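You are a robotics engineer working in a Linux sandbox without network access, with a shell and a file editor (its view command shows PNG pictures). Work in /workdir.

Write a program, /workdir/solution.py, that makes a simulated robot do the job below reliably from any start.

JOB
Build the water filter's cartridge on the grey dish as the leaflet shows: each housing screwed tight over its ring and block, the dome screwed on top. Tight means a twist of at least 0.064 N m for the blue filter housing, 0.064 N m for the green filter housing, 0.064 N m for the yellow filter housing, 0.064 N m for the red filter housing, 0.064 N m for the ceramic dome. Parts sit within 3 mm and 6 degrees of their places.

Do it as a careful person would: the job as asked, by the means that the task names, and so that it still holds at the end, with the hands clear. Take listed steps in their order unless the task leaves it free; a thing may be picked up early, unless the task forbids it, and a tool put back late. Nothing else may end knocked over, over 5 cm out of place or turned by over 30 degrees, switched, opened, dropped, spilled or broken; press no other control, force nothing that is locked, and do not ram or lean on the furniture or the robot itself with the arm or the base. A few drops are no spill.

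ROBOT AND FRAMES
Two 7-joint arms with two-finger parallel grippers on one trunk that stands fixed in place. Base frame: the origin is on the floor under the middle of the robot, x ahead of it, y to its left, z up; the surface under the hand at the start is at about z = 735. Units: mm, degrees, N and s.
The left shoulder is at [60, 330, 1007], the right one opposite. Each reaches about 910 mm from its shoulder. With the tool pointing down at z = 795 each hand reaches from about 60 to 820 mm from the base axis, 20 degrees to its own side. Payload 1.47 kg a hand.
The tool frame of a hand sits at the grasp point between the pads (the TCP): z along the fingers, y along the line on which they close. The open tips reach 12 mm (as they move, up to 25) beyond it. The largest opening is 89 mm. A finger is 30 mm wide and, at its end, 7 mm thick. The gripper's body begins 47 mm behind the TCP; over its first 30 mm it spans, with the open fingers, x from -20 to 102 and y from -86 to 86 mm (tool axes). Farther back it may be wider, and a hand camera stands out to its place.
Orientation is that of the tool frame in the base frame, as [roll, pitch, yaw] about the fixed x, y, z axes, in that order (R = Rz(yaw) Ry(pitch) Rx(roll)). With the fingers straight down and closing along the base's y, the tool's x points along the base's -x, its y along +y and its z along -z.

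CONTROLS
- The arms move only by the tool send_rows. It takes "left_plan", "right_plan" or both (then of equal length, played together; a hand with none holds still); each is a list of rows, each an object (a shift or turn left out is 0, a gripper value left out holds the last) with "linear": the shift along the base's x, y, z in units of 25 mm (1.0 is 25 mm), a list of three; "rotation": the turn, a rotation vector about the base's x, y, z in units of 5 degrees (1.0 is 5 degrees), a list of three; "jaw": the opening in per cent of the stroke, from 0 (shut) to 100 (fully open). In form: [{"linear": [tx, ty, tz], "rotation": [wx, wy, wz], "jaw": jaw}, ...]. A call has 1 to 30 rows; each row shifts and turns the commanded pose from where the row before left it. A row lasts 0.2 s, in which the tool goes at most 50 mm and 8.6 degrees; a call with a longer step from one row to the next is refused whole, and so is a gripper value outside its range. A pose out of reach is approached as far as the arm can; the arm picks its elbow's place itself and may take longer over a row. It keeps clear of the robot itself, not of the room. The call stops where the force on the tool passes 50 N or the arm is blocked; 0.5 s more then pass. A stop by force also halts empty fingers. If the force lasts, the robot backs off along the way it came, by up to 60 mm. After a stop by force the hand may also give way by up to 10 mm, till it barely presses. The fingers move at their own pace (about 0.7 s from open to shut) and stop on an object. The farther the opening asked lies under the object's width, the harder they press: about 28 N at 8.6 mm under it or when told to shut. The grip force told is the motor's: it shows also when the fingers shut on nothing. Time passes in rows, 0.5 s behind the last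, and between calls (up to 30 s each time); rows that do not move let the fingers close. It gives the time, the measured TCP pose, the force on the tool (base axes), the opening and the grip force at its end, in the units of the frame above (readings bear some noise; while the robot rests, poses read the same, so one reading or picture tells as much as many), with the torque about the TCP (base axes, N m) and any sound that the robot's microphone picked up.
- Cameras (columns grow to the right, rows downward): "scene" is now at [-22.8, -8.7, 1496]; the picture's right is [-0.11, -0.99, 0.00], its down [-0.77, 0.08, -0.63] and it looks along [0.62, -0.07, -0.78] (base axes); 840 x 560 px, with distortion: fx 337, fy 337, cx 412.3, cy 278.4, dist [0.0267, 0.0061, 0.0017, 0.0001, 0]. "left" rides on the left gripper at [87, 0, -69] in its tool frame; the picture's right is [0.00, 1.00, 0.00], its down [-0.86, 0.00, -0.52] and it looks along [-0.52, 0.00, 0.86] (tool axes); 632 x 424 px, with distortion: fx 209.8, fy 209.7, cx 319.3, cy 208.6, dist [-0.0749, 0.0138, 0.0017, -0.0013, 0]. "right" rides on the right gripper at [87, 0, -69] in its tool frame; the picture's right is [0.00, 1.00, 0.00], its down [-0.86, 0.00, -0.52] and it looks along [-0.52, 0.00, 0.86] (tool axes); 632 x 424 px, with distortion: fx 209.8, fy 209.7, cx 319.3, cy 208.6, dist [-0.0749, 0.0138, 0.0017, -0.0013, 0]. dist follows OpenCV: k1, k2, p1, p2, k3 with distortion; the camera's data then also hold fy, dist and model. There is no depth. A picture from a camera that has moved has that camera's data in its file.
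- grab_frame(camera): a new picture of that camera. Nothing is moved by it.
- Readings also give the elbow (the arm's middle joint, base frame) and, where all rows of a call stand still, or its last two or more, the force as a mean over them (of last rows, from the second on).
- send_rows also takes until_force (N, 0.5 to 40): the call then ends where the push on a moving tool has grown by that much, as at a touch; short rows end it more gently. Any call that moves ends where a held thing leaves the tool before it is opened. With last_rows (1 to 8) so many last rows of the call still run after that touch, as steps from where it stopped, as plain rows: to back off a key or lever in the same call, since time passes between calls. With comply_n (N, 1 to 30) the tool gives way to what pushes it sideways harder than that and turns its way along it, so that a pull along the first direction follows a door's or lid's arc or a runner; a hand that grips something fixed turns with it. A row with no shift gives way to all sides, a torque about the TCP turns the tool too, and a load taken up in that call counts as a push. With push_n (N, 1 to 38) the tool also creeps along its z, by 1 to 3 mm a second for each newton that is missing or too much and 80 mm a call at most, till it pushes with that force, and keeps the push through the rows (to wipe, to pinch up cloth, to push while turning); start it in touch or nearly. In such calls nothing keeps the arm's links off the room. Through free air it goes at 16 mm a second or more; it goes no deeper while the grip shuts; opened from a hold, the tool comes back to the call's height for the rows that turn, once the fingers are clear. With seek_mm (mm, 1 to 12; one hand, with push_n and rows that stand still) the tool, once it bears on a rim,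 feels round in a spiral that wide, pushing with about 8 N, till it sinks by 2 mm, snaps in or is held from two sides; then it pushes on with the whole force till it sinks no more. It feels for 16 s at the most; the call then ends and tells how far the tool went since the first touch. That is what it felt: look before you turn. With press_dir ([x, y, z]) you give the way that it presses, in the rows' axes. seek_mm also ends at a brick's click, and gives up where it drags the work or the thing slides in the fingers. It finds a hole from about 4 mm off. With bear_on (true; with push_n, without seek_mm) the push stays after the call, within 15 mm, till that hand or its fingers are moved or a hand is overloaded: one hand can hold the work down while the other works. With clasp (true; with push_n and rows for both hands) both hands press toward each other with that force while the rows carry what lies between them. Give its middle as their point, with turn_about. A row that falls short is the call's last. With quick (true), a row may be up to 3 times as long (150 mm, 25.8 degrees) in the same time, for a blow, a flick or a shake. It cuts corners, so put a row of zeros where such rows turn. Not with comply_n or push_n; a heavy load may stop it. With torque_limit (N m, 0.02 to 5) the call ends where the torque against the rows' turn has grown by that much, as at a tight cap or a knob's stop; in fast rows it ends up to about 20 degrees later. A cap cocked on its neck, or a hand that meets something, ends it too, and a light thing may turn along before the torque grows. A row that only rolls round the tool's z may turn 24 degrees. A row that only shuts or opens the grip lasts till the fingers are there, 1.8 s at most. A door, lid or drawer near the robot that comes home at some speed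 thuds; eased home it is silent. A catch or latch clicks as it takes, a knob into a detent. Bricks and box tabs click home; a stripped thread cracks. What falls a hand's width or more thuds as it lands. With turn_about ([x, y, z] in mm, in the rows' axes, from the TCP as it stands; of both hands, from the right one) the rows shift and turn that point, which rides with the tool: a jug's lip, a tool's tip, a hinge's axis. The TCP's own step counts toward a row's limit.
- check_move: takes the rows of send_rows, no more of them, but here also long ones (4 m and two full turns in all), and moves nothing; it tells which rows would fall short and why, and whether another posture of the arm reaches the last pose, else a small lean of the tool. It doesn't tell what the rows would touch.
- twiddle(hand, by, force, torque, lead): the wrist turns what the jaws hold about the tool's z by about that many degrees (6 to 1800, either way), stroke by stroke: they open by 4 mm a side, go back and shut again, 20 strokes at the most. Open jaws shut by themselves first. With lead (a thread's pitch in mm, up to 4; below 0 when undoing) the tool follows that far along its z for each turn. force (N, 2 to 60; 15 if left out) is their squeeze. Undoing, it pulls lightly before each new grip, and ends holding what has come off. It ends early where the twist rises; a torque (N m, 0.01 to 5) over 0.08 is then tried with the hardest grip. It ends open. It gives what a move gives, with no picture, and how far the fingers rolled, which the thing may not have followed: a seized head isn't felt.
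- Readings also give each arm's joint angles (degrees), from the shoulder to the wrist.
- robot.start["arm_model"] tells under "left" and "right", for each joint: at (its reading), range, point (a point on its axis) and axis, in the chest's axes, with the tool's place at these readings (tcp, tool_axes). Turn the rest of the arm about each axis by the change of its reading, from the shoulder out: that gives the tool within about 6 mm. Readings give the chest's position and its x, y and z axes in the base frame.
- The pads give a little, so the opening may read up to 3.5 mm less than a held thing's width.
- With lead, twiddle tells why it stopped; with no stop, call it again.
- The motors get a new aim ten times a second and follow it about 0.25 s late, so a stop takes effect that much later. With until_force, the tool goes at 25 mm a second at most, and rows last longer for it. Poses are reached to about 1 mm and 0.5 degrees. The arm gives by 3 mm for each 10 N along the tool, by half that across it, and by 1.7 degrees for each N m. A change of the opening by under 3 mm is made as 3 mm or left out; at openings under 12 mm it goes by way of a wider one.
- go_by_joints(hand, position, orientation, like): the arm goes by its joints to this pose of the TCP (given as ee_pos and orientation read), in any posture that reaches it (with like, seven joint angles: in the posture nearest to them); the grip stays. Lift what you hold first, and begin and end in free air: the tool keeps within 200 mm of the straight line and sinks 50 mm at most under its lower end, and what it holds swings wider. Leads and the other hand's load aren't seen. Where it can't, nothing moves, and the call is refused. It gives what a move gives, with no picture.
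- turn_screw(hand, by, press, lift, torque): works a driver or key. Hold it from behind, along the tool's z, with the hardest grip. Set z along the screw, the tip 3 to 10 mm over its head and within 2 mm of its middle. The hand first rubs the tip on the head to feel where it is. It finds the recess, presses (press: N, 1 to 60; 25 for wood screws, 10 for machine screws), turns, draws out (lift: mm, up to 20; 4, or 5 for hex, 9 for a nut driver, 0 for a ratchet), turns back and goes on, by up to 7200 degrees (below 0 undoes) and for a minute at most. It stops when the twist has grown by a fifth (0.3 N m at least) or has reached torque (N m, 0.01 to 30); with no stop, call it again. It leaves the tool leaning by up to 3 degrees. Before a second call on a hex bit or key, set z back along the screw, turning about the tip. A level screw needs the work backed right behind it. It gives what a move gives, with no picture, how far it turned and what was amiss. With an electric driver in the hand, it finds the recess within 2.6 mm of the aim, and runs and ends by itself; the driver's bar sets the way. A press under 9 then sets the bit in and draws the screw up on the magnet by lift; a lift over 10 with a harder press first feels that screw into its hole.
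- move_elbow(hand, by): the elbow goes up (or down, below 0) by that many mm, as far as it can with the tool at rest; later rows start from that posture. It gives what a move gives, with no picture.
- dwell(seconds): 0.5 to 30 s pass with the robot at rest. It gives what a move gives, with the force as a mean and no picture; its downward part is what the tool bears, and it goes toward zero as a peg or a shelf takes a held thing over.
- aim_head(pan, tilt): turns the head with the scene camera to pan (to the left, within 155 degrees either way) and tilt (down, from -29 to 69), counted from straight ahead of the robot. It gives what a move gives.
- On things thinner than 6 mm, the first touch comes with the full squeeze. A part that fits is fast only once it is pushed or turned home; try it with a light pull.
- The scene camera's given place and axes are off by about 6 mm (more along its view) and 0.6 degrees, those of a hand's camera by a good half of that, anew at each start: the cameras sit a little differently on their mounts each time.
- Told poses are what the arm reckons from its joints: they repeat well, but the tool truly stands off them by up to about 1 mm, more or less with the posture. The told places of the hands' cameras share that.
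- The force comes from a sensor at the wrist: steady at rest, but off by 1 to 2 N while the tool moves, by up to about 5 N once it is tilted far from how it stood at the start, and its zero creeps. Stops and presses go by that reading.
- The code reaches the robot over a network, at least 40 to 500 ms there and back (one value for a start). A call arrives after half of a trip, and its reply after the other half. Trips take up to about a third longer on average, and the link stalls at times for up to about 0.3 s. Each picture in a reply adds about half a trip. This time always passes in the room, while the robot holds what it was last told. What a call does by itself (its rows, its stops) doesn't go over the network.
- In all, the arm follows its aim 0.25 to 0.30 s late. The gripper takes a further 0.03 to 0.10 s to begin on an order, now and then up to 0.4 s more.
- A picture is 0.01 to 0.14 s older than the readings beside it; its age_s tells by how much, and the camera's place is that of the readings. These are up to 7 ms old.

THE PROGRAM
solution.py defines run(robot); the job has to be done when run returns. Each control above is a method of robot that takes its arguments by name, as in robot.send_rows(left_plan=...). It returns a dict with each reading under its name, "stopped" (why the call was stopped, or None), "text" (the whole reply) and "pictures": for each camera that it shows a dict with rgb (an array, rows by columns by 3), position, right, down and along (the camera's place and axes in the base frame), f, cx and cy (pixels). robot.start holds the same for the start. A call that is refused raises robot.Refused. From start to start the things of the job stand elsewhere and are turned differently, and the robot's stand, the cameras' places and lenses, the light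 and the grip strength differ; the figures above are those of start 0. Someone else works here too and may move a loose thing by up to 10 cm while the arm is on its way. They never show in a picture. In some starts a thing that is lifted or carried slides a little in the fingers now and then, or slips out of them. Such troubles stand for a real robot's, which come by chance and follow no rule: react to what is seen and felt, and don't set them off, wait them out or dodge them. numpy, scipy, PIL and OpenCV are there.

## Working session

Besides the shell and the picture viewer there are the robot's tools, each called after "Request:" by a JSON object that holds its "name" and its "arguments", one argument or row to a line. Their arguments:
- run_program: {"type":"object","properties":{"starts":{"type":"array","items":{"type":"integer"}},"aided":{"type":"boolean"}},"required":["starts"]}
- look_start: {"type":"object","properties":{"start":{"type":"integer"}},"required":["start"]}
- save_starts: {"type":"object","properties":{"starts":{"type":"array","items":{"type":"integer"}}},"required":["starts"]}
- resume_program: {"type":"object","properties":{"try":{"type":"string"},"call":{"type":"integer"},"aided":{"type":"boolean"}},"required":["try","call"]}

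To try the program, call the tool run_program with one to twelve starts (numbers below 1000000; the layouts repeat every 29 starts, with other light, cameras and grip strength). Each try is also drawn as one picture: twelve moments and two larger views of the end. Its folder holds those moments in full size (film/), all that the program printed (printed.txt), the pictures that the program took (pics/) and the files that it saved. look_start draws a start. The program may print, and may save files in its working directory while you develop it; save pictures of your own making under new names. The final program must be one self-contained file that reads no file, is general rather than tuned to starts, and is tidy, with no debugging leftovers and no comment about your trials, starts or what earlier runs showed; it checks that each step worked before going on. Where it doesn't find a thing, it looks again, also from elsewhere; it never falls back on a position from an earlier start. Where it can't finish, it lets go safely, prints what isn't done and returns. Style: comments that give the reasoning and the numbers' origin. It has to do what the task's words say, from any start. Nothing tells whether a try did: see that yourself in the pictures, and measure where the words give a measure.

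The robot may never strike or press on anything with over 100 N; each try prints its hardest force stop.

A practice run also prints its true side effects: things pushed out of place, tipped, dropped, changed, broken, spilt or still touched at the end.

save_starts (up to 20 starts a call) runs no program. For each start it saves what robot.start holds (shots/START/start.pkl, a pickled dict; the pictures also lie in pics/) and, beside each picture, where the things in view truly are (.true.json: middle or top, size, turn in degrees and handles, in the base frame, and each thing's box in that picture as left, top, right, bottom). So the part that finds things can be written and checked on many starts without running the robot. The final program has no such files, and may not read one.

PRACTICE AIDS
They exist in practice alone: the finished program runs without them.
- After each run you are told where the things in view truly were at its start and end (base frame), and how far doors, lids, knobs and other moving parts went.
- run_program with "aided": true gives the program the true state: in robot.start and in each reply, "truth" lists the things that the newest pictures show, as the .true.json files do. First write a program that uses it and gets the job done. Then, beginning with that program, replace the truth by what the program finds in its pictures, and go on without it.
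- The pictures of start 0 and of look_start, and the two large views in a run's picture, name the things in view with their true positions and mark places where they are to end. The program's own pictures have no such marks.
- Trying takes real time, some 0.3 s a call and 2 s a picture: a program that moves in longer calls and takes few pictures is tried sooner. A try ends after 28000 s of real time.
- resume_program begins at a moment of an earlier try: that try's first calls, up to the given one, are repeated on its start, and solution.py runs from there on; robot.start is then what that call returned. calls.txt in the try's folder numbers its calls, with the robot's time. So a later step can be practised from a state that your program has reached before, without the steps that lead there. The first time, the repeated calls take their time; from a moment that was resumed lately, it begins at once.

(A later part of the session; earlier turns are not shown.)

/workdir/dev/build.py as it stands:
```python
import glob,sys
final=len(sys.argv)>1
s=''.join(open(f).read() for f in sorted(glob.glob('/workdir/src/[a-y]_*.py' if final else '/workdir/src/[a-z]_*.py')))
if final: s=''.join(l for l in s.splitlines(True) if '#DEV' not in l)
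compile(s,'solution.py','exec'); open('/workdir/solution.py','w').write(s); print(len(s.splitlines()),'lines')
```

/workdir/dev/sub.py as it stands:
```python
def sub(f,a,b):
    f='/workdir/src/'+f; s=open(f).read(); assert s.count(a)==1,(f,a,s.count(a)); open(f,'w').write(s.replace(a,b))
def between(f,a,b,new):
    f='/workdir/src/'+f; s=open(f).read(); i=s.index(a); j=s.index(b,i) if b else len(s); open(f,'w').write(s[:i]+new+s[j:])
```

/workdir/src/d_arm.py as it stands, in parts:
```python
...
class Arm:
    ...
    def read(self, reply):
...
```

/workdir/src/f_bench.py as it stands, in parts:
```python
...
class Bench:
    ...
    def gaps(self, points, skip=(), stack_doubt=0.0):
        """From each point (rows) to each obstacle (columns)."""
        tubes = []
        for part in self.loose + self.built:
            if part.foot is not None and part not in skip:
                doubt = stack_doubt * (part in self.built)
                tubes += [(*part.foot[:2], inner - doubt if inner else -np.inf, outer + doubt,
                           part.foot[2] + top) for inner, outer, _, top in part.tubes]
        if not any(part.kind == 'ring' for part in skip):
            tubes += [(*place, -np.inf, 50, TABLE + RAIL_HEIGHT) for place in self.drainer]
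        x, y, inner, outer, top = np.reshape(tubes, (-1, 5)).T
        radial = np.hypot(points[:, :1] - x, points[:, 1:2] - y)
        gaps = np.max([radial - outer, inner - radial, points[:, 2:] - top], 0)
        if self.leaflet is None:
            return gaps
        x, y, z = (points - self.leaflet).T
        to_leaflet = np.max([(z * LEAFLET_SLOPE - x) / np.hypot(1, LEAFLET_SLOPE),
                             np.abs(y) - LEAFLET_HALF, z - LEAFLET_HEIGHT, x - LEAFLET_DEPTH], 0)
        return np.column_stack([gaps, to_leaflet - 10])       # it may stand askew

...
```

Request:
{"name": "run_program", "arguments": {
  "starts": [203,204,205,206,207,208,209,210,211,212],
  "aided": true
}}

```text
start 203: the program ran to its end; ended at 4 s after 1 calls; force stops 0; side effects: none; picture: runs/036_start203/film.png
truly, at the start (base frame, mm): filter dish middle [521.0, 17.0, 749.0], turned -179.0 degrees; blue sealing ring middle [729.0, -255.0, 751.0], turned -90.0 degrees; mineral stone block middle [516.0, -167.0, 747.0], turned -7.0 degrees; green sealing ring middle [729.0, -80.0, 751.0], turned -90.0 degrees; coral sand block middle [818.0, -388.0, 747.0], turned -86.0 degrees; yellow sealing ring middle [729.0, -340.0, 751.0], turned -90.0 degrees; carbon block middle [696.0, -426.0, 747.0], turned -15.0 degrees; red sealing ring middle [729.0, -165.0, 751.0], turned -90.0 degrees; resin block middle [463.0, -297.0, 747.0], turned -24.0 degrees; blue filter housing middle [681.0, 52.0, 754.0], turned 41.0 degrees; green filter housing middle [689.0, 158.0, 754.0], turned 2.0 degrees; yellow filter housing middle [661.0, 296.0, 754.0], turned -82.0 degrees; red filter housing middle [509.0, 223.0, 754.0], turned -100.0 degrees; ceramic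 dome middle [604.0, -197.0, 756.0], turned -65.0 degrees; wooden drainer middle [729.0, -210.0, 742.0], turned -90.0 degrees; leaflet middle [896.0, 5.0, 868.0], turned -90.0 degrees
truly, at the end (base frame, mm): filter dish middle [521.0, 17.0, 749.0], turned -179.0 degrees; blue sealing ring middle [729.0, -255.0, 751.0], turned -90.0 degrees; mineral stone block middle [516.0, -167.0, 747.0], turned -7.0 degrees; green sealing ring middle [729.0, -80.0, 751.0], turned -90.0 degrees; coral sand block middle [818.0, -388.0, 747.0], turned -86.0 degrees; yellow sealing ring middle [729.0, -340.0, 751.0], turned -90.0 degrees; carbon block middle [696.0, -426.0, 747.0], turned -15.0 degrees; red sealing ring middle [729.0, -165.0, 751.0], turned -90.0 degrees; resin block middle [463.0, -297.0, 747.0], turned -24.0 degrees; blue filter housing middle [681.0, 52.0, 754.0], turned 41.0 degrees; green filter housing middle [689.0, 158.0, 754.0], turned 2.0 degrees; yellow filter housing middle [661.0, 296.0, 754.0], turned -82.0 degrees; red filter housing middle [509.0, 223.0, 754.0], turned -100.0 degrees; ceramic dome middle [604.0, -197.0, 756.0], turned -65.0 degrees; leaflet middle [896.0, 5.0, 868.0], turned -90.0 degrees
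EXC

start 204: the program ran to its end; ended at 4 s after 1 calls; force stops 0; side effects: none; picture: runs/036_start204/film.png
truly, at the start (base frame, mm): filter dish middle [586.0, 53.0, 749.0], turned -91.0 degrees; blue sealing ring middle [737.0, -197.0, 751.0], turned -89.0 degrees; mineral stone block middle [421.0, 126.0, 747.0], turned -88.0 degrees; green sealing ring middle [734.0, -22.0, 751.0], turned -89.0 degrees; coral sand block middle [553.0, -143.0, 747.0], turned -171.0 degrees; yellow sealing ring middle [739.0, -282.0, 751.0], turned -89.0 degrees; carbon block middle [413.0, -105.0, 747.0], turned -74.0 degrees; red sealing ring middle [735.0, -107.0, 751.0], turned -89.0 degrees; resin block middle [647.0, -221.0, 747.0], turned -109.0 degrees; blue filter housing middle [610.0, 310.0, 754.0], turned -117.0 degrees; green filter housing middle [496.0, 273.0, 754.0], turned -76.0 degrees; yellow filter housing middle [551.0, 185.0, 754.0], turned 86.0 degrees; red filter housing middle [519.0, 360.0, 754.0], turned 133.0 degrees; ceramic dome middle [617.0, 184.0, 756.0], turned 94.0 degrees; wooden drainer middle [736.0, -152.0, 742.0], turned -89.0 degrees
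truly, at the end (base frame, mm): filter dish middle [586.0, 53.0, 749.0], turned -91.0 degrees; blue sealing ring middle [737.0, -197.0, 751.0], turned -89.0 degrees; mineral stone block middle [421.0, 126.0, 747.0], turned -88.0 degrees; green sealing ring middle [734.0, -22.0, 751.0], turned -89.0 degrees; coral sand block middle [553.0, -143.0, 747.0], turned -171.0 degrees; yellow sealing ring middle [739.0, -282.0, 751.0], turned -89.0 degrees; carbon block middle [413.0, -105.0, 747.0], turned -74.0 degrees; red sealing ring middle [735.0, -107.0, 751.0], turned -89.0 degrees; resin block middle [647.0, -221.0, 747.0], turned -109.0 degrees; blue filter housing middle [610.0, 310.0, 754.0], turned -117.0 degrees; green filter housing middle [496.0, 273.0, 754.0], turned -76.0 degrees; yellow filter housing middle [551.0, 185.0, 754.0], turned 86.0 degrees; red filter housing middle [519.0, 360.0, 754.0], turned 133.0 degrees; ceramic dome middle [617.0, 184.0, 756.0], turned 94.0 degrees
EXC

start 205: the program ran to its end; ended at 4 s after 1 calls; force stops 0; side effects: none; picture: runs/036_start205/film.png
truly, at the start (base frame, mm): filter dish middle [583.0, 1.0, 749.0], turned -99.0 degrees; blue sealing ring middle [740.0, -216.0, 751.0], turned -91.0 degrees; mineral stone block middle [601.0, -312.0, 747.0], turned -172.0 degrees; green sealing ring middle [743.0, -41.0, 751.0], turned -91.0 degrees; coral sand block middle [475.0, -380.0, 747.0], turned -164.0 degrees; yellow sealing ring middle [738.0, -300.0, 751.0], turned -91.0 degrees; carbon block middle [393.0, -249.0, 747.0], turned 135.0 degrees; red sealing ring middle [742.0, -126.0, 751.0], turned -91.0 degrees; resin block middle [511.0, -155.0, 747.0], turned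 -49.0 degrees; blue filter housing middle [417.0, 38.0, 754.0], turned 87.0 degrees; green filter housing middle [446.0, 303.0, 754.0], turned -91.0 degrees; yellow filter housing middle [598.0, 271.0, 754.0], turned -146.0 degrees; red filter housing middle [708.0, 114.0, 754.0], turned -9.0 degrees; ceramic dome middle [611.0, -159.0, 756.0], turned 165.0 degrees; wooden drainer middle [741.0, -171.0, 742.0], turned -91.0 degrees
truly, at the end (base frame, mm): filter dish middle [583.0, 1.0, 749.0], turned -99.0 degrees; blue sealing ring middle [740.0, -216.0, 751.0], turned -91.0 degrees; mineral stone block middle [601.0, -312.0, 747.0], turned -172.0 degrees; green sealing ring middle [743.0, -41.0, 751.0], turned -91.0 degrees; coral sand block middle [475.0, -380.0, 747.0], turned -164.0 degrees; yellow sealing ring middle [738.0, -300.0, 751.0], turned -91.0 degrees; carbon block middle [393.0, -249.0, 747.0], turned 135.0 degrees; red sealing ring middle [742.0, -126.0, 751.0], turned -91.0 degrees; resin block middle [511.0, -155.0, 747.0], turned -49.0 degrees; blue filter housing middle [417.0, 38.0, 754.0], turned 87.0 degrees; green filter housing middle [446.0, 303.0, 754.0], turned -91.0 degrees; yellow filter housing middle [598.0, 271.0, 754.0], turned -146.0 degrees; red filter housing middle [708.0, 114.0, 754.0], turned -9.0 degrees; ceramic dome middle [611.0, -159.0, 756.0], turned 165.0 degrees
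EXC

start 206: the program ran to its end; ended at 4 s after 1 calls; force stops 0; side effects: none; picture: runs/036_start206/film.png
truly, at the start (base frame, mm): filter dish middle [601.0, -34.0, 749.0], turned -94.0 degrees; blue sealing ring middle [729.0, -255.0, 751.0], turned -90.0 degrees; mineral stone block middle [621.0, -341.0, 747.0], turned 94.0 degrees; green sealing ring middle [729.0, -80.0, 751.0], turned -90.0 degrees; coral sand block middle [483.0, -267.0, 747.0], turned -35.0 degrees; yellow sealing ring middle [729.0, -340.0, 751.0], turned -90.0 degrees; carbon block middle [462.0, -150.0, 747.0], turned 63.0 degrees; red sealing ring middle [729.0, -165.0, 751.0], turned -90.0 degrees; resin block middle [405.0, -262.0, 747.0], turned 93.0 degrees; blue filter housing middle [425.0, -20.0, 754.0], turned -115.0 degrees; green filter housing middle [377.0, 267.0, 754.0], turned 151.0 degrees; yellow filter housing middle [542.0, 384.0, 754.0], turned 53.0 degrees; red filter housing middle [524.0, 197.0, 754.0], turned 8.0 degrees; ceramic dome middle [603.0, -188.0, 756.0], turned -111.0 degrees; wooden drainer middle [729.0, -210.0, 742.0], turned -90.0 degrees; leaflet middle [888.0, -20.0, 868.0], turned -90.0 degrees
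truly, at the end (base frame, mm): filter dish middle [601.0, -34.0, 749.0], turned -94.0 degrees; blue sealing ring middle [729.0, -255.0, 751.0], turned -90.0 degrees; mineral stone block middle [621.0, -341.0, 747.0], turned 94.0 degrees; green sealing ring middle [729.0, -80.0, 751.0], turned -90.0 degrees; coral sand block middle [483.0, -267.0, 747.0], turned -35.0 degrees; yellow sealing ring middle [729.0, -340.0, 751.0], turned -90.0 degrees; carbon block middle [462.0, -150.0, 747.0], turned 63.0 degrees; red sealing ring middle [729.0, -165.0, 751.0], turned -90.0 degrees; resin block middle [405.0, -262.0, 747.0], turned 93.0 degrees; blue filter housing middle [425.0, -20.0, 754.0], turned -115.0 degrees; green filter housing middle [377.0, 267.0, 754.0], turned 151.0 degrees; yellow filter housing middle [542.0, 384.0, 754.0], turned 53.0 degrees; red filter housing middle [524.0, 197.0, 754.0], turned 8.0 degrees; ceramic dome middle [603.0, -188.0, 756.0], turned -111.0 degrees
EXC

start 207: the program ran to its end; ended at 4 s after 1 calls; force stops 0; side effects: none; picture: runs/036_start207/film.png
truly, at the start (base frame, mm): filter dish middle [544.0, -34.0, 749.0], turned -102.0 degrees; blue sealing ring middle [718.0, -301.0, 751.0], turned -89.0 degrees; mineral stone block middle [545.0, -255.0, 747.0], turned 64.0 degrees; green sealing ring middle [714.0, -126.0, 751.0], turned -89.0 degrees; coral sand block middle [886.0, -313.0, 747.0], turned 94.0 degrees; yellow sealing ring middle [720.0, -386.0, 751.0], turned -89.0 degrees; carbon block middle [735.0, 80.0, 747.0], turned 163.0 degrees; red sealing ring middle [716.0, -211.0, 751.0], turned -89.0 degrees; resin block middle [436.0, -154.0, 747.0], turned -6.0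 degrees; blue filter housing middle [678.0, 172.0, 754.0], turned -145.0 degrees; green filter housing middle [539.0, 162.0, 754.0], turned -100.0 degrees; yellow filter housing middle [509.0, 350.0, 754.0], turned -128.0 degrees; red filter housing middle [820.0, 253.0, 754.0], turned 116.0 degrees; ceramic dome middle [559.0, -377.0, 756.0], turned 144.0 degrees; wooden drainer middle [717.0, -256.0, 742.0], turned -89.0 degrees; leaflet middle [882.0, -14.0, 868.0], turned -91.0 degrees
truly, at the end (base frame, mm): filter dish middle [544.0, -34.0, 749.0], turned -102.0 degrees; blue sealing ring middle [718.0, -301.0, 751.0], turned -89.0 degrees; mineral stone block middle [545.0, -255.0, 747.0], turned 64.0 degrees; green sealing ring middle [714.0, -126.0, 751.0], turned -89.0 degrees; coral sand block middle [886.0, -313.0, 747.0], turned 94.0 degrees; yellow sealing ring middle [720.0, -386.0, 751.0], turned -89.0 degrees; carbon block middle [735.0, 80.0, 747.0], turned 163.0 degrees; red sealing ring middle [716.0, -211.0, 751.0], turned -89.0 degrees; resin block middle [436.0, -154.0, 747.0], turned -6.0 degrees; blue filter housing middle [678.0, 172.0, 754.0], turned -145.0 degrees; green filter housing middle [539.0, 162.0, 754.0], turned -100.0 degrees; yellow filter housing middle [509.0, 350.0, 754.0], turned -128.0 degrees; red filter housing middle [820.0, 253.0, 754.0], turned 116.0 degrees; ceramic dome middle [559.0, -377.0, 756.0], turned 144.0 degrees
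EXC

start 208: the program ran to its end; ended at 4 s after 1 calls; force stops 0; side effects: none; picture: runs/036_start208/film.png
truly, at the start (base frame, mm): filter dish middle [415.0, 168.0, 749.0], turned -32.0 degrees; blue sealing ring middle [702.0, -191.0, 751.0], turned -88.0 degrees; mineral stone block middle [565.0, -256.0, 747.0], turned -59.0 degrees; green sealing ring middle [696.0, -16.0, 751.0], turned -88.0 degrees; coral sand block middle [512.0, 2.0, 747.0], turned -152.0 degrees; yellow sealing ring middle [704.0, -276.0, 751.0], turned -88.0 degrees; carbon block middle [766.0, -404.0, 747.0], turned -46.0 degrees; red sealing ring middle [699.0, -101.0, 751.0], turned -88.0 degrees; resin block middle [377.0, -183.0, 747.0], turned -36.0 degrees; blue filter housing middle [430.0, 357.0, 754.0], turned -80.0 degrees; green filter housing middle [648.0, 208.0, 754.0], turned -167.0 degrees; yellow filter housing middle [809.0, 298.0, 754.0], turned 172.0 degrees; red filter housing middle [694.0, 320.0, 754.0], turned 109.0 degrees; ceramic dome middle [557.0, 143.0, 756.0], turned -87.0 degrees
truly, at the end (base frame, mm): filter dish middle [415.0, 168.0, 749.0], turned -32.0 degrees; blue sealing ring middle [702.0, -191.0, 751.0], turned -88.0 degrees; mineral stone block middle [565.0, -256.0, 747.0], turned -59.0 degrees; green sealing ring middle [696.0, -16.0, 751.0], turned -88.0 degrees; coral sand block middle [512.0, 2.0, 747.0], turned -152.0 degrees; yellow sealing ring middle [704.0, -276.0, 751.0], turned -88.0 degrees; carbon block middle [766.0, -404.0, 747.0], turned -46.0 degrees; red sealing ring middle [699.0, -101.0, 751.0], turned -88.0 degrees; resin block middle [377.0, -183.0, 747.0], turned -36.0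 degrees; blue filter housing middle [430.0, 357.0, 754.0], turned -80.0 degrees; green filter housing middle [648.0, 208.0, 754.0], turned -167.0 degrees; yellow filter housing middle [809.0, 298.0, 754.0], turned 172.0 degrees; red filter housing middle [694.0, 320.0, 754.0], turned 109.0 degrees; ceramic dome middle [557.0, 143.0, 756.0], turned -87.0 degrees
EXC

start 209: the program ran to its end; ended at 4 s after 1 calls; force stops 0; side effects: none; picture: runs/036_start209/film.png
truly, at the start (base frame, mm): filter dish middle [634.0, 80.0, 749.0], turned -90.0 degrees; blue sealing ring middle [768.0, -218.0, 751.0], turned -88.0 degrees; mineral stone block middle [455.0, -27.0, 747.0], turned 27.0 degrees; green sealing ring middle [761.0, -43.0, 751.0], turned -88.0 degrees; coral sand block middle [520.0, -200.0, 747.0], turned -28.0 degrees; yellow sealing ring middle [771.0, -303.0, 751.0], turned -88.0 degrees; carbon block middle [611.0, -270.0, 747.0], turned 28.0 degrees; red sealing ring middle [765.0, -128.0, 751.0], turned -88.0 degrees; resin block middle [556.0, -64.0, 747.0], turned -87.0 degrees; blue filter housing middle [459.0, 73.0, 754.0], turned 109.0 degrees; green filter housing middle [777.0, 86.0, 754.0], turned -107.0 degrees; yellow filter housing middle [500.0, 443.0, 754.0], turned 154.0 degrees; red filter housing middle [610.0, 310.0, 754.0], turned 173.0 degrees; ceramic dome middle [645.0, -97.0, 756.0], turned 41.0 degrees; wooden drainer middle [766.0, -173.0, 742.0], turned -88.0 degrees
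truly, at the end (base frame, mm): filter dish middle [634.0, 80.0, 749.0], turned -90.0 degrees; blue sealing ring middle [768.0, -218.0, 751.0], turned -88.0 degrees; mineral stone block middle [455.0, -27.0, 747.0], turned 27.0 degrees; green sealing ring middle [761.0, -43.0, 751.0], turned -88.0 degrees; coral sand block middle [520.0, -200.0, 747.0], turned -28.0 degrees; yellow sealing ring middle [771.0, -303.0, 751.0], turned -88.0 degrees; carbon block middle [611.0, -270.0, 747.0], turned 28.0 degrees; red sealing ring middle [765.0, -128.0, 751.0], turned -88.0 degrees; resin block middle [556.0, -64.0, 747.0], turned -87.0 degrees; blue filter housing middle [459.0, 73.0, 754.0], turned 109.0 degrees; green filter housing middle [777.0, 86.0, 754.0], turned -107.0 degrees; yellow filter housing middle [500.0, 443.0, 754.0], turned 154.0 degrees; red filter housing middle [610.0, 310.0, 754.0], turned 173.0 degrees; ceramic dome middle [645.0, -97.0, 756.0], turned 41.0 degrees
EXC

start 210: the program ran to its end; ended at 4 s after 1 calls; force stops 0; side effects: none; picture: runs/036_start210/film.png
truly, at the start (base frame, mm): filter dish middle [570.0, 24.0, 749.0], turned -91.0 degrees; blue sealing ring middle [729.0, -160.0, 751.0], turned -92.0 degrees; mineral stone block middle [610.0, -177.0, 747.0], turned -157.0 degrees; green sealing ring middle [736.0, 15.0, 751.0], turned -92.0 degrees; coral sand block middle [484.0, -138.0, 747.0], turned 157.0 degrees; yellow sealing ring middle [726.0, -245.0, 751.0], turned -92.0 degrees; carbon block middle [789.0, -399.0, 747.0], turned -123.0 degrees; red sealing ring middle [732.0, -70.0, 751.0], turned -92.0 degrees; resin block middle [639.0, -93.0, 747.0], turned -22.0 degrees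; blue filter housing middle [713.0, 297.0, 754.0], turned -58.0 degrees; green filter housing middle [554.0, 165.0, 754.0], turned -67.0 degrees; yellow filter housing middle [583.0, 428.0, 754.0], turned -2.0 degrees; red filter housing middle [624.0, 318.0, 754.0], turned 78.0 degrees; ceramic dome middle [712.0, 160.0, 756.0], turned -48.0 degrees; wooden drainer middle [731.0, -115.0, 742.0], turned -92.0 degrees
truly, at the end (base frame, mm): filter dish middle [570.0, 24.0, 749.0], turned -91.0 degrees; blue sealing ring middle [729.0, -160.0, 751.0], turned -92.0 degrees; mineral stone block middle [610.0, -177.0, 747.0], turned -157.0 degrees; green sealing ring middle [736.0, 15.0, 751.0], turned -92.0 degrees; coral sand block middle [484.0, -138.0, 747.0], turned 157.0 degrees; yellow sealing ring middle [726.0, -245.0, 751.0], turned -92.0 degrees; carbon block middle [789.0, -399.0, 747.0], turned -123.0 degrees; red sealing ring middle [732.0, -70.0, 751.0], turned -92.0 degrees; resin block middle [639.0, -93.0, 747.0], turned -22.0 degrees; blue filter housing middle [713.0, 297.0, 754.0], turned -58.0 degrees; green filter housing middle [554.0, 165.0, 754.0], turned -67.0 degrees; yellow filter housing middle [583.0, 428.0, 754.0], turned -2.0 degrees; red filter housing middle [624.0, 318.0, 754.0], turned 78.0 degrees; ceramic dome middle [712.0, 160.0, 756.0], turned -48.0 degrees
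EXC

start 211: the program ran to its end; ended at 4 s after 1 calls; force stops 0; side effects: none; picture: runs/036_start211/film.png
truly, at the start (base frame, mm): filter dish middle [435.0, -233.0, 749.0], turned 70.0 degrees; blue sealing ring middle [729.0, -305.0, 751.0], turned -90.0 degrees; mineral stone block middle [645.0, -331.0, 747.0], turned 43.0 degrees; green sealing ring middle [729.0, -130.0, 751.0], turned -90.0 degrees; coral sand block middle [572.0, -436.0, 747.0], turned -26.0 degrees; yellow sealing ring middle [729.0, -390.0, 751.0], turned -90.0 degrees; carbon block middle [625.0, -211.0, 747.0], turned -142.0 degrees; red sealing ring middle [729.0, -215.0, 751.0], turned -90.0 degrees; resin block middle [664.0, 66.0, 747.0], turned -122.0 degrees; blue filter housing middle [628.0, 321.0, 754.0], turned -11.0 degrees; green filter housing middle [495.0, -51.0, 754.0], turned -142.0 degrees; yellow filter housing middle [644.0, 137.0, 754.0], turned -152.0 degrees; red filter housing middle [485.0, 129.0, 754.0], turned 145.0 degrees; ceramic dome middle [626.0, -53.0, 756.0], turned 75.0 degrees
truly, at the end (base frame, mm): filter dish middle [435.0, -233.0, 749.0], turned 70.0 degrees; blue sealing ring middle [729.0, -305.0, 751.0], turned -90.0 degrees; mineral stone block middle [645.0, -331.0, 747.0], turned 43.0 degrees; green sealing ring middle [729.0, -130.0, 751.0], turned -90.0 degrees; coral sand block middle [572.0, -436.0, 747.0], turned -26.0 degrees; yellow sealing ring middle [729.0, -390.0, 751.0], turned -90.0 degrees; carbon block middle [625.0, -211.0, 747.0], turned -142.0 degrees; red sealing ring middle [729.0, -215.0, 751.0], turned -90.0 degrees; resin block middle [664.0, 66.0, 747.0], turned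 -122.0 degrees; blue filter housing middle [628.0, 321.0, 754.0], turned -11.0 degrees; green filter housing middle [495.0, -51.0, 754.0], turned -142.0 degrees; yellow filter housing middle [644.0, 137.0, 754.0], turned -152.0 degrees; red filter housing middle [485.0, 129.0, 754.0], turned 145.0 degrees; ceramic dome middle [626.0, -53.0, 756.0], turned 75.0 degrees
EXC

start 212: the program ran to its end; ended at 4 s after 1 calls; force stops 0; side effects: none; picture: runs/036_start212/film.png
truly, at the start (base frame, mm): filter dish middle [680.0, 132.0, 749.0], turned -178.0 degrees; blue sealing ring middle [767.0, -184.0, 751.0], turned -92.0 degrees; mineral stone block middle [535.0, -252.0, 747.0], turned 37.0 degrees; green sealing ring middle [773.0, -9.0, 751.0], turned -92.0 degrees; coral sand block middle [398.0, -61.0, 747.0], turned -95.0 degrees; yellow sealing ring middle [765.0, -269.0, 751.0], turned -92.0 degrees; carbon block middle [480.0, -13.0, 747.0], turned -100.0 degrees; red sealing ring middle [770.0, -94.0, 751.0], turned -92.0 degrees; resin block middle [776.0, -375.0, 747.0], turned 66.0 degrees; blue filter housing middle [554.0, 218.0, 754.0], turned -98.0 degrees; green filter housing middle [591.0, -12.0, 754.0], turned 94.0 degrees; yellow filter housing middle [570.0, 331.0, 754.0], turned -75.0 degrees; red filter housing middle [681.0, 319.0, 754.0], turned 123.0 degrees; ceramic dome middle [680.0, -130.0, 756.0], turned -9.0 degrees
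truly, at the end (base frame, mm): filter dish middle [680.0, 132.0, 749.0], turned -178.0 degrees; blue sealing ring middle [767.0, -184.0, 751.0], turned -92.0 degrees; mineral stone block middle [535.0, -252.0, 747.0], turned 37.0 degrees; green sealing ring middle [773.0, -9.0, 751.0], turned -92.0 degrees; coral sand block middle [398.0, -61.0, 747.0], turned -95.0 degrees; yellow sealing ring middle [765.0, -269.0, 751.0], turned -92.0 degrees; carbon block middle [480.0, -13.0, 747.0], turned -100.0 degrees; red sealing ring middle [770.0, -94.0, 751.0], turned -92.0 degrees; resin block middle [776.0, -375.0, 747.0], turned 66.0 degrees; blue filter housing middle [554.0, 218.0, 754.0], turned -98.0 degrees; green filter housing middle [591.0, -12.0, 754.0], turned 94.0 degrees; yellow filter housing middle [570.0, 331.0, 754.0], turned -75.0 degrees; red filter housing middle [681.0, 319.0, 754.0], turned 123.0 degrees; ceramic dome middle [680.0, -130.0, 756.0], turned -9.0 degrees
EXC
```

```bash
cd /workdir; python3 dev/stats.py 036
```

```text
203 Traceback (most recent call last):
203 ValueError: zero-size array to reduction operation minimum which has no identity
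204 Traceback (most recent call last):
204 ValueError: zero-size array to reduction operation minimum which has no identity
205 Traceback (most recent call last):
205 ValueError: zero-size array to reduction operation minimum which has no identity
206 Traceback (most recent call last):
206 ValueError: zero-size array to reduction operation minimum which has no identity
207 Traceback (most recent call last):
207 ValueError: zero-size array to reduction operation minimum which has no identity
208 Traceback (most recent call last):
208 ValueError: zero-size array to reduction operation minimum which has no identity
209 Traceback (most recent call last):
209 ValueError: zero-size array to reduction operation minimum which has no identity
210 Traceback (most recent call last):
210 ValueError: zero-size array to reduction operation minimum which has no identity
211 Traceback (most recent call last):
211 ValueError: zero-size array to reduction operation minimum which has no identity
212 Traceback (most recent call last):
212 ValueError: zero-size array to reduction operation minimum which has no identity
```

```bash
cd /workdir && cat > /tmp/e8.py <<'E'
exec(open('/workdir/dev/sub.py').read())
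sub('f_bench.py','''        if self.leaflet is None:
            return gaps
''','''        if self.leaflet is None:
            return np.column_stack([gaps, np.full(len(points), np.inf)])
''')
E
python3 /tmp/e8.py; python3 dev/build.py
```

```text
1564 lines
```

Request:
{"name": "run_program", "arguments": {
  "starts": [207],
  "aided": true
}}

```text
start 207: the program ran to its end; ended at 1150 s after 642 calls; force stops 0; side effects: none; picture: runs/037_start207/film.png
truly, at the start (base frame, mm): filter dish middle [544.0, -34.0, 749.0], turned -102.0 degrees; blue sealing ring middle [718.0, -301.0, 751.0], turned -89.0 degrees; mineral stone block middle [545.0, -255.0, 747.0], turned 64.0 degrees; green sealing ring middle [714.0, -126.0, 751.0], turned -89.0 degrees; coral sand block middle [886.0, -313.0, 747.0], turned 94.0 degrees; yellow sealing ring middle [720.0, -386.0, 751.0], turned -89.0 degrees; carbon block middle [735.0, 80.0, 747.0], turned 163.0 degrees; red sealing ring middle [716.0, -211.0, 751.0], turned -89.0 degrees; resin block middle [436.0, -154.0, 747.0], turned -6.0 degrees; blue filter housing middle [678.0, 172.0, 754.0], turned -145.0 degrees; green filter housing middle [539.0, 162.0, 754.0], turned -100.0 degrees; yellow filter housing middle [509.0, 350.0, 754.0], turned -128.0 degrees; red filter housing middle [820.0, 253.0, 754.0], turned 116.0 degrees; ceramic dome middle [559.0, -377.0, 756.0], turned 144.0 degrees; wooden drainer middle [717.0, -256.0, 742.0], turned -89.0 degrees; leaflet middle [882.0, -14.0, 868.0], turned -91.0 degrees
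truly, at the end (base frame, mm): filter dish middle [543.0, -34.0, 749.0], turned -103.0 degrees; blue sealing ring middle [544.0, -33.0, 753.0], turned -88.0 degrees; mineral stone block middle [543.0, -33.0, 763.0], turned 86.0 degrees; green sealing ring middle [543.0, -33.0, 785.0], turned -96.0 degrees; coral sand block middle [543.0, -34.0, 795.0], turned 124.0 degrees; yellow sealing ring middle [543.0, -33.0, 816.0], turned -97.0 degrees; carbon block middle [544.0, -34.0, 826.0], turned 177.0 degrees; red sealing ring middle [544.0, -33.0, 847.0], turned -102.0 degrees; blue filter housing middle [543.0, -34.0, 775.0], turned -173.0 degrees; green filter housing middle [543.0, -34.0, 806.0], turned -116.0 degrees; yellow filter housing middle [543.0, -34.0, 838.0], turned -165.0 degrees; red filter housing middle [543.0, -34.0, 869.0], turned 89.0 degrees; ceramic dome middle [543.0, -34.0, 897.0], turned -174.0 degrees
The cartridge is built.
```

```bash
cd /workdir; python3 dev/stats.py 037 | grep -v " min "
```

```text
207 22 45s elbow   [-2.6 2.5 -0.0]
207 31 58s elbow   [3.5 -18.0 0.5]
207 45 83s elbow   [2.4 2.9 -0.9]
207 51 92s elbow   [-24.7 -20.9 -1.2]
207 60 134s elbow   [-0.9 1.4 0.3]
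207 116 219s seek mineral block true [544, -34, 751] tilt 0 err [-1.0 -0.3 0.3] [-1.2 -1.3 0.3] [0.6 -0.7 -0.3]
207 129 240s elbow   [-1.8 -2.7 -0.1]
207 210 386s elbow   [0.17 -0.10 -0.18]
207 356 641s elbow   [-0.1 -2.6 0.0]
207 493 877s elbow   [-1.5 -1.2 -0.2]
207 641 1149s elbow   [-2.1 -1.9 -1.0]
```

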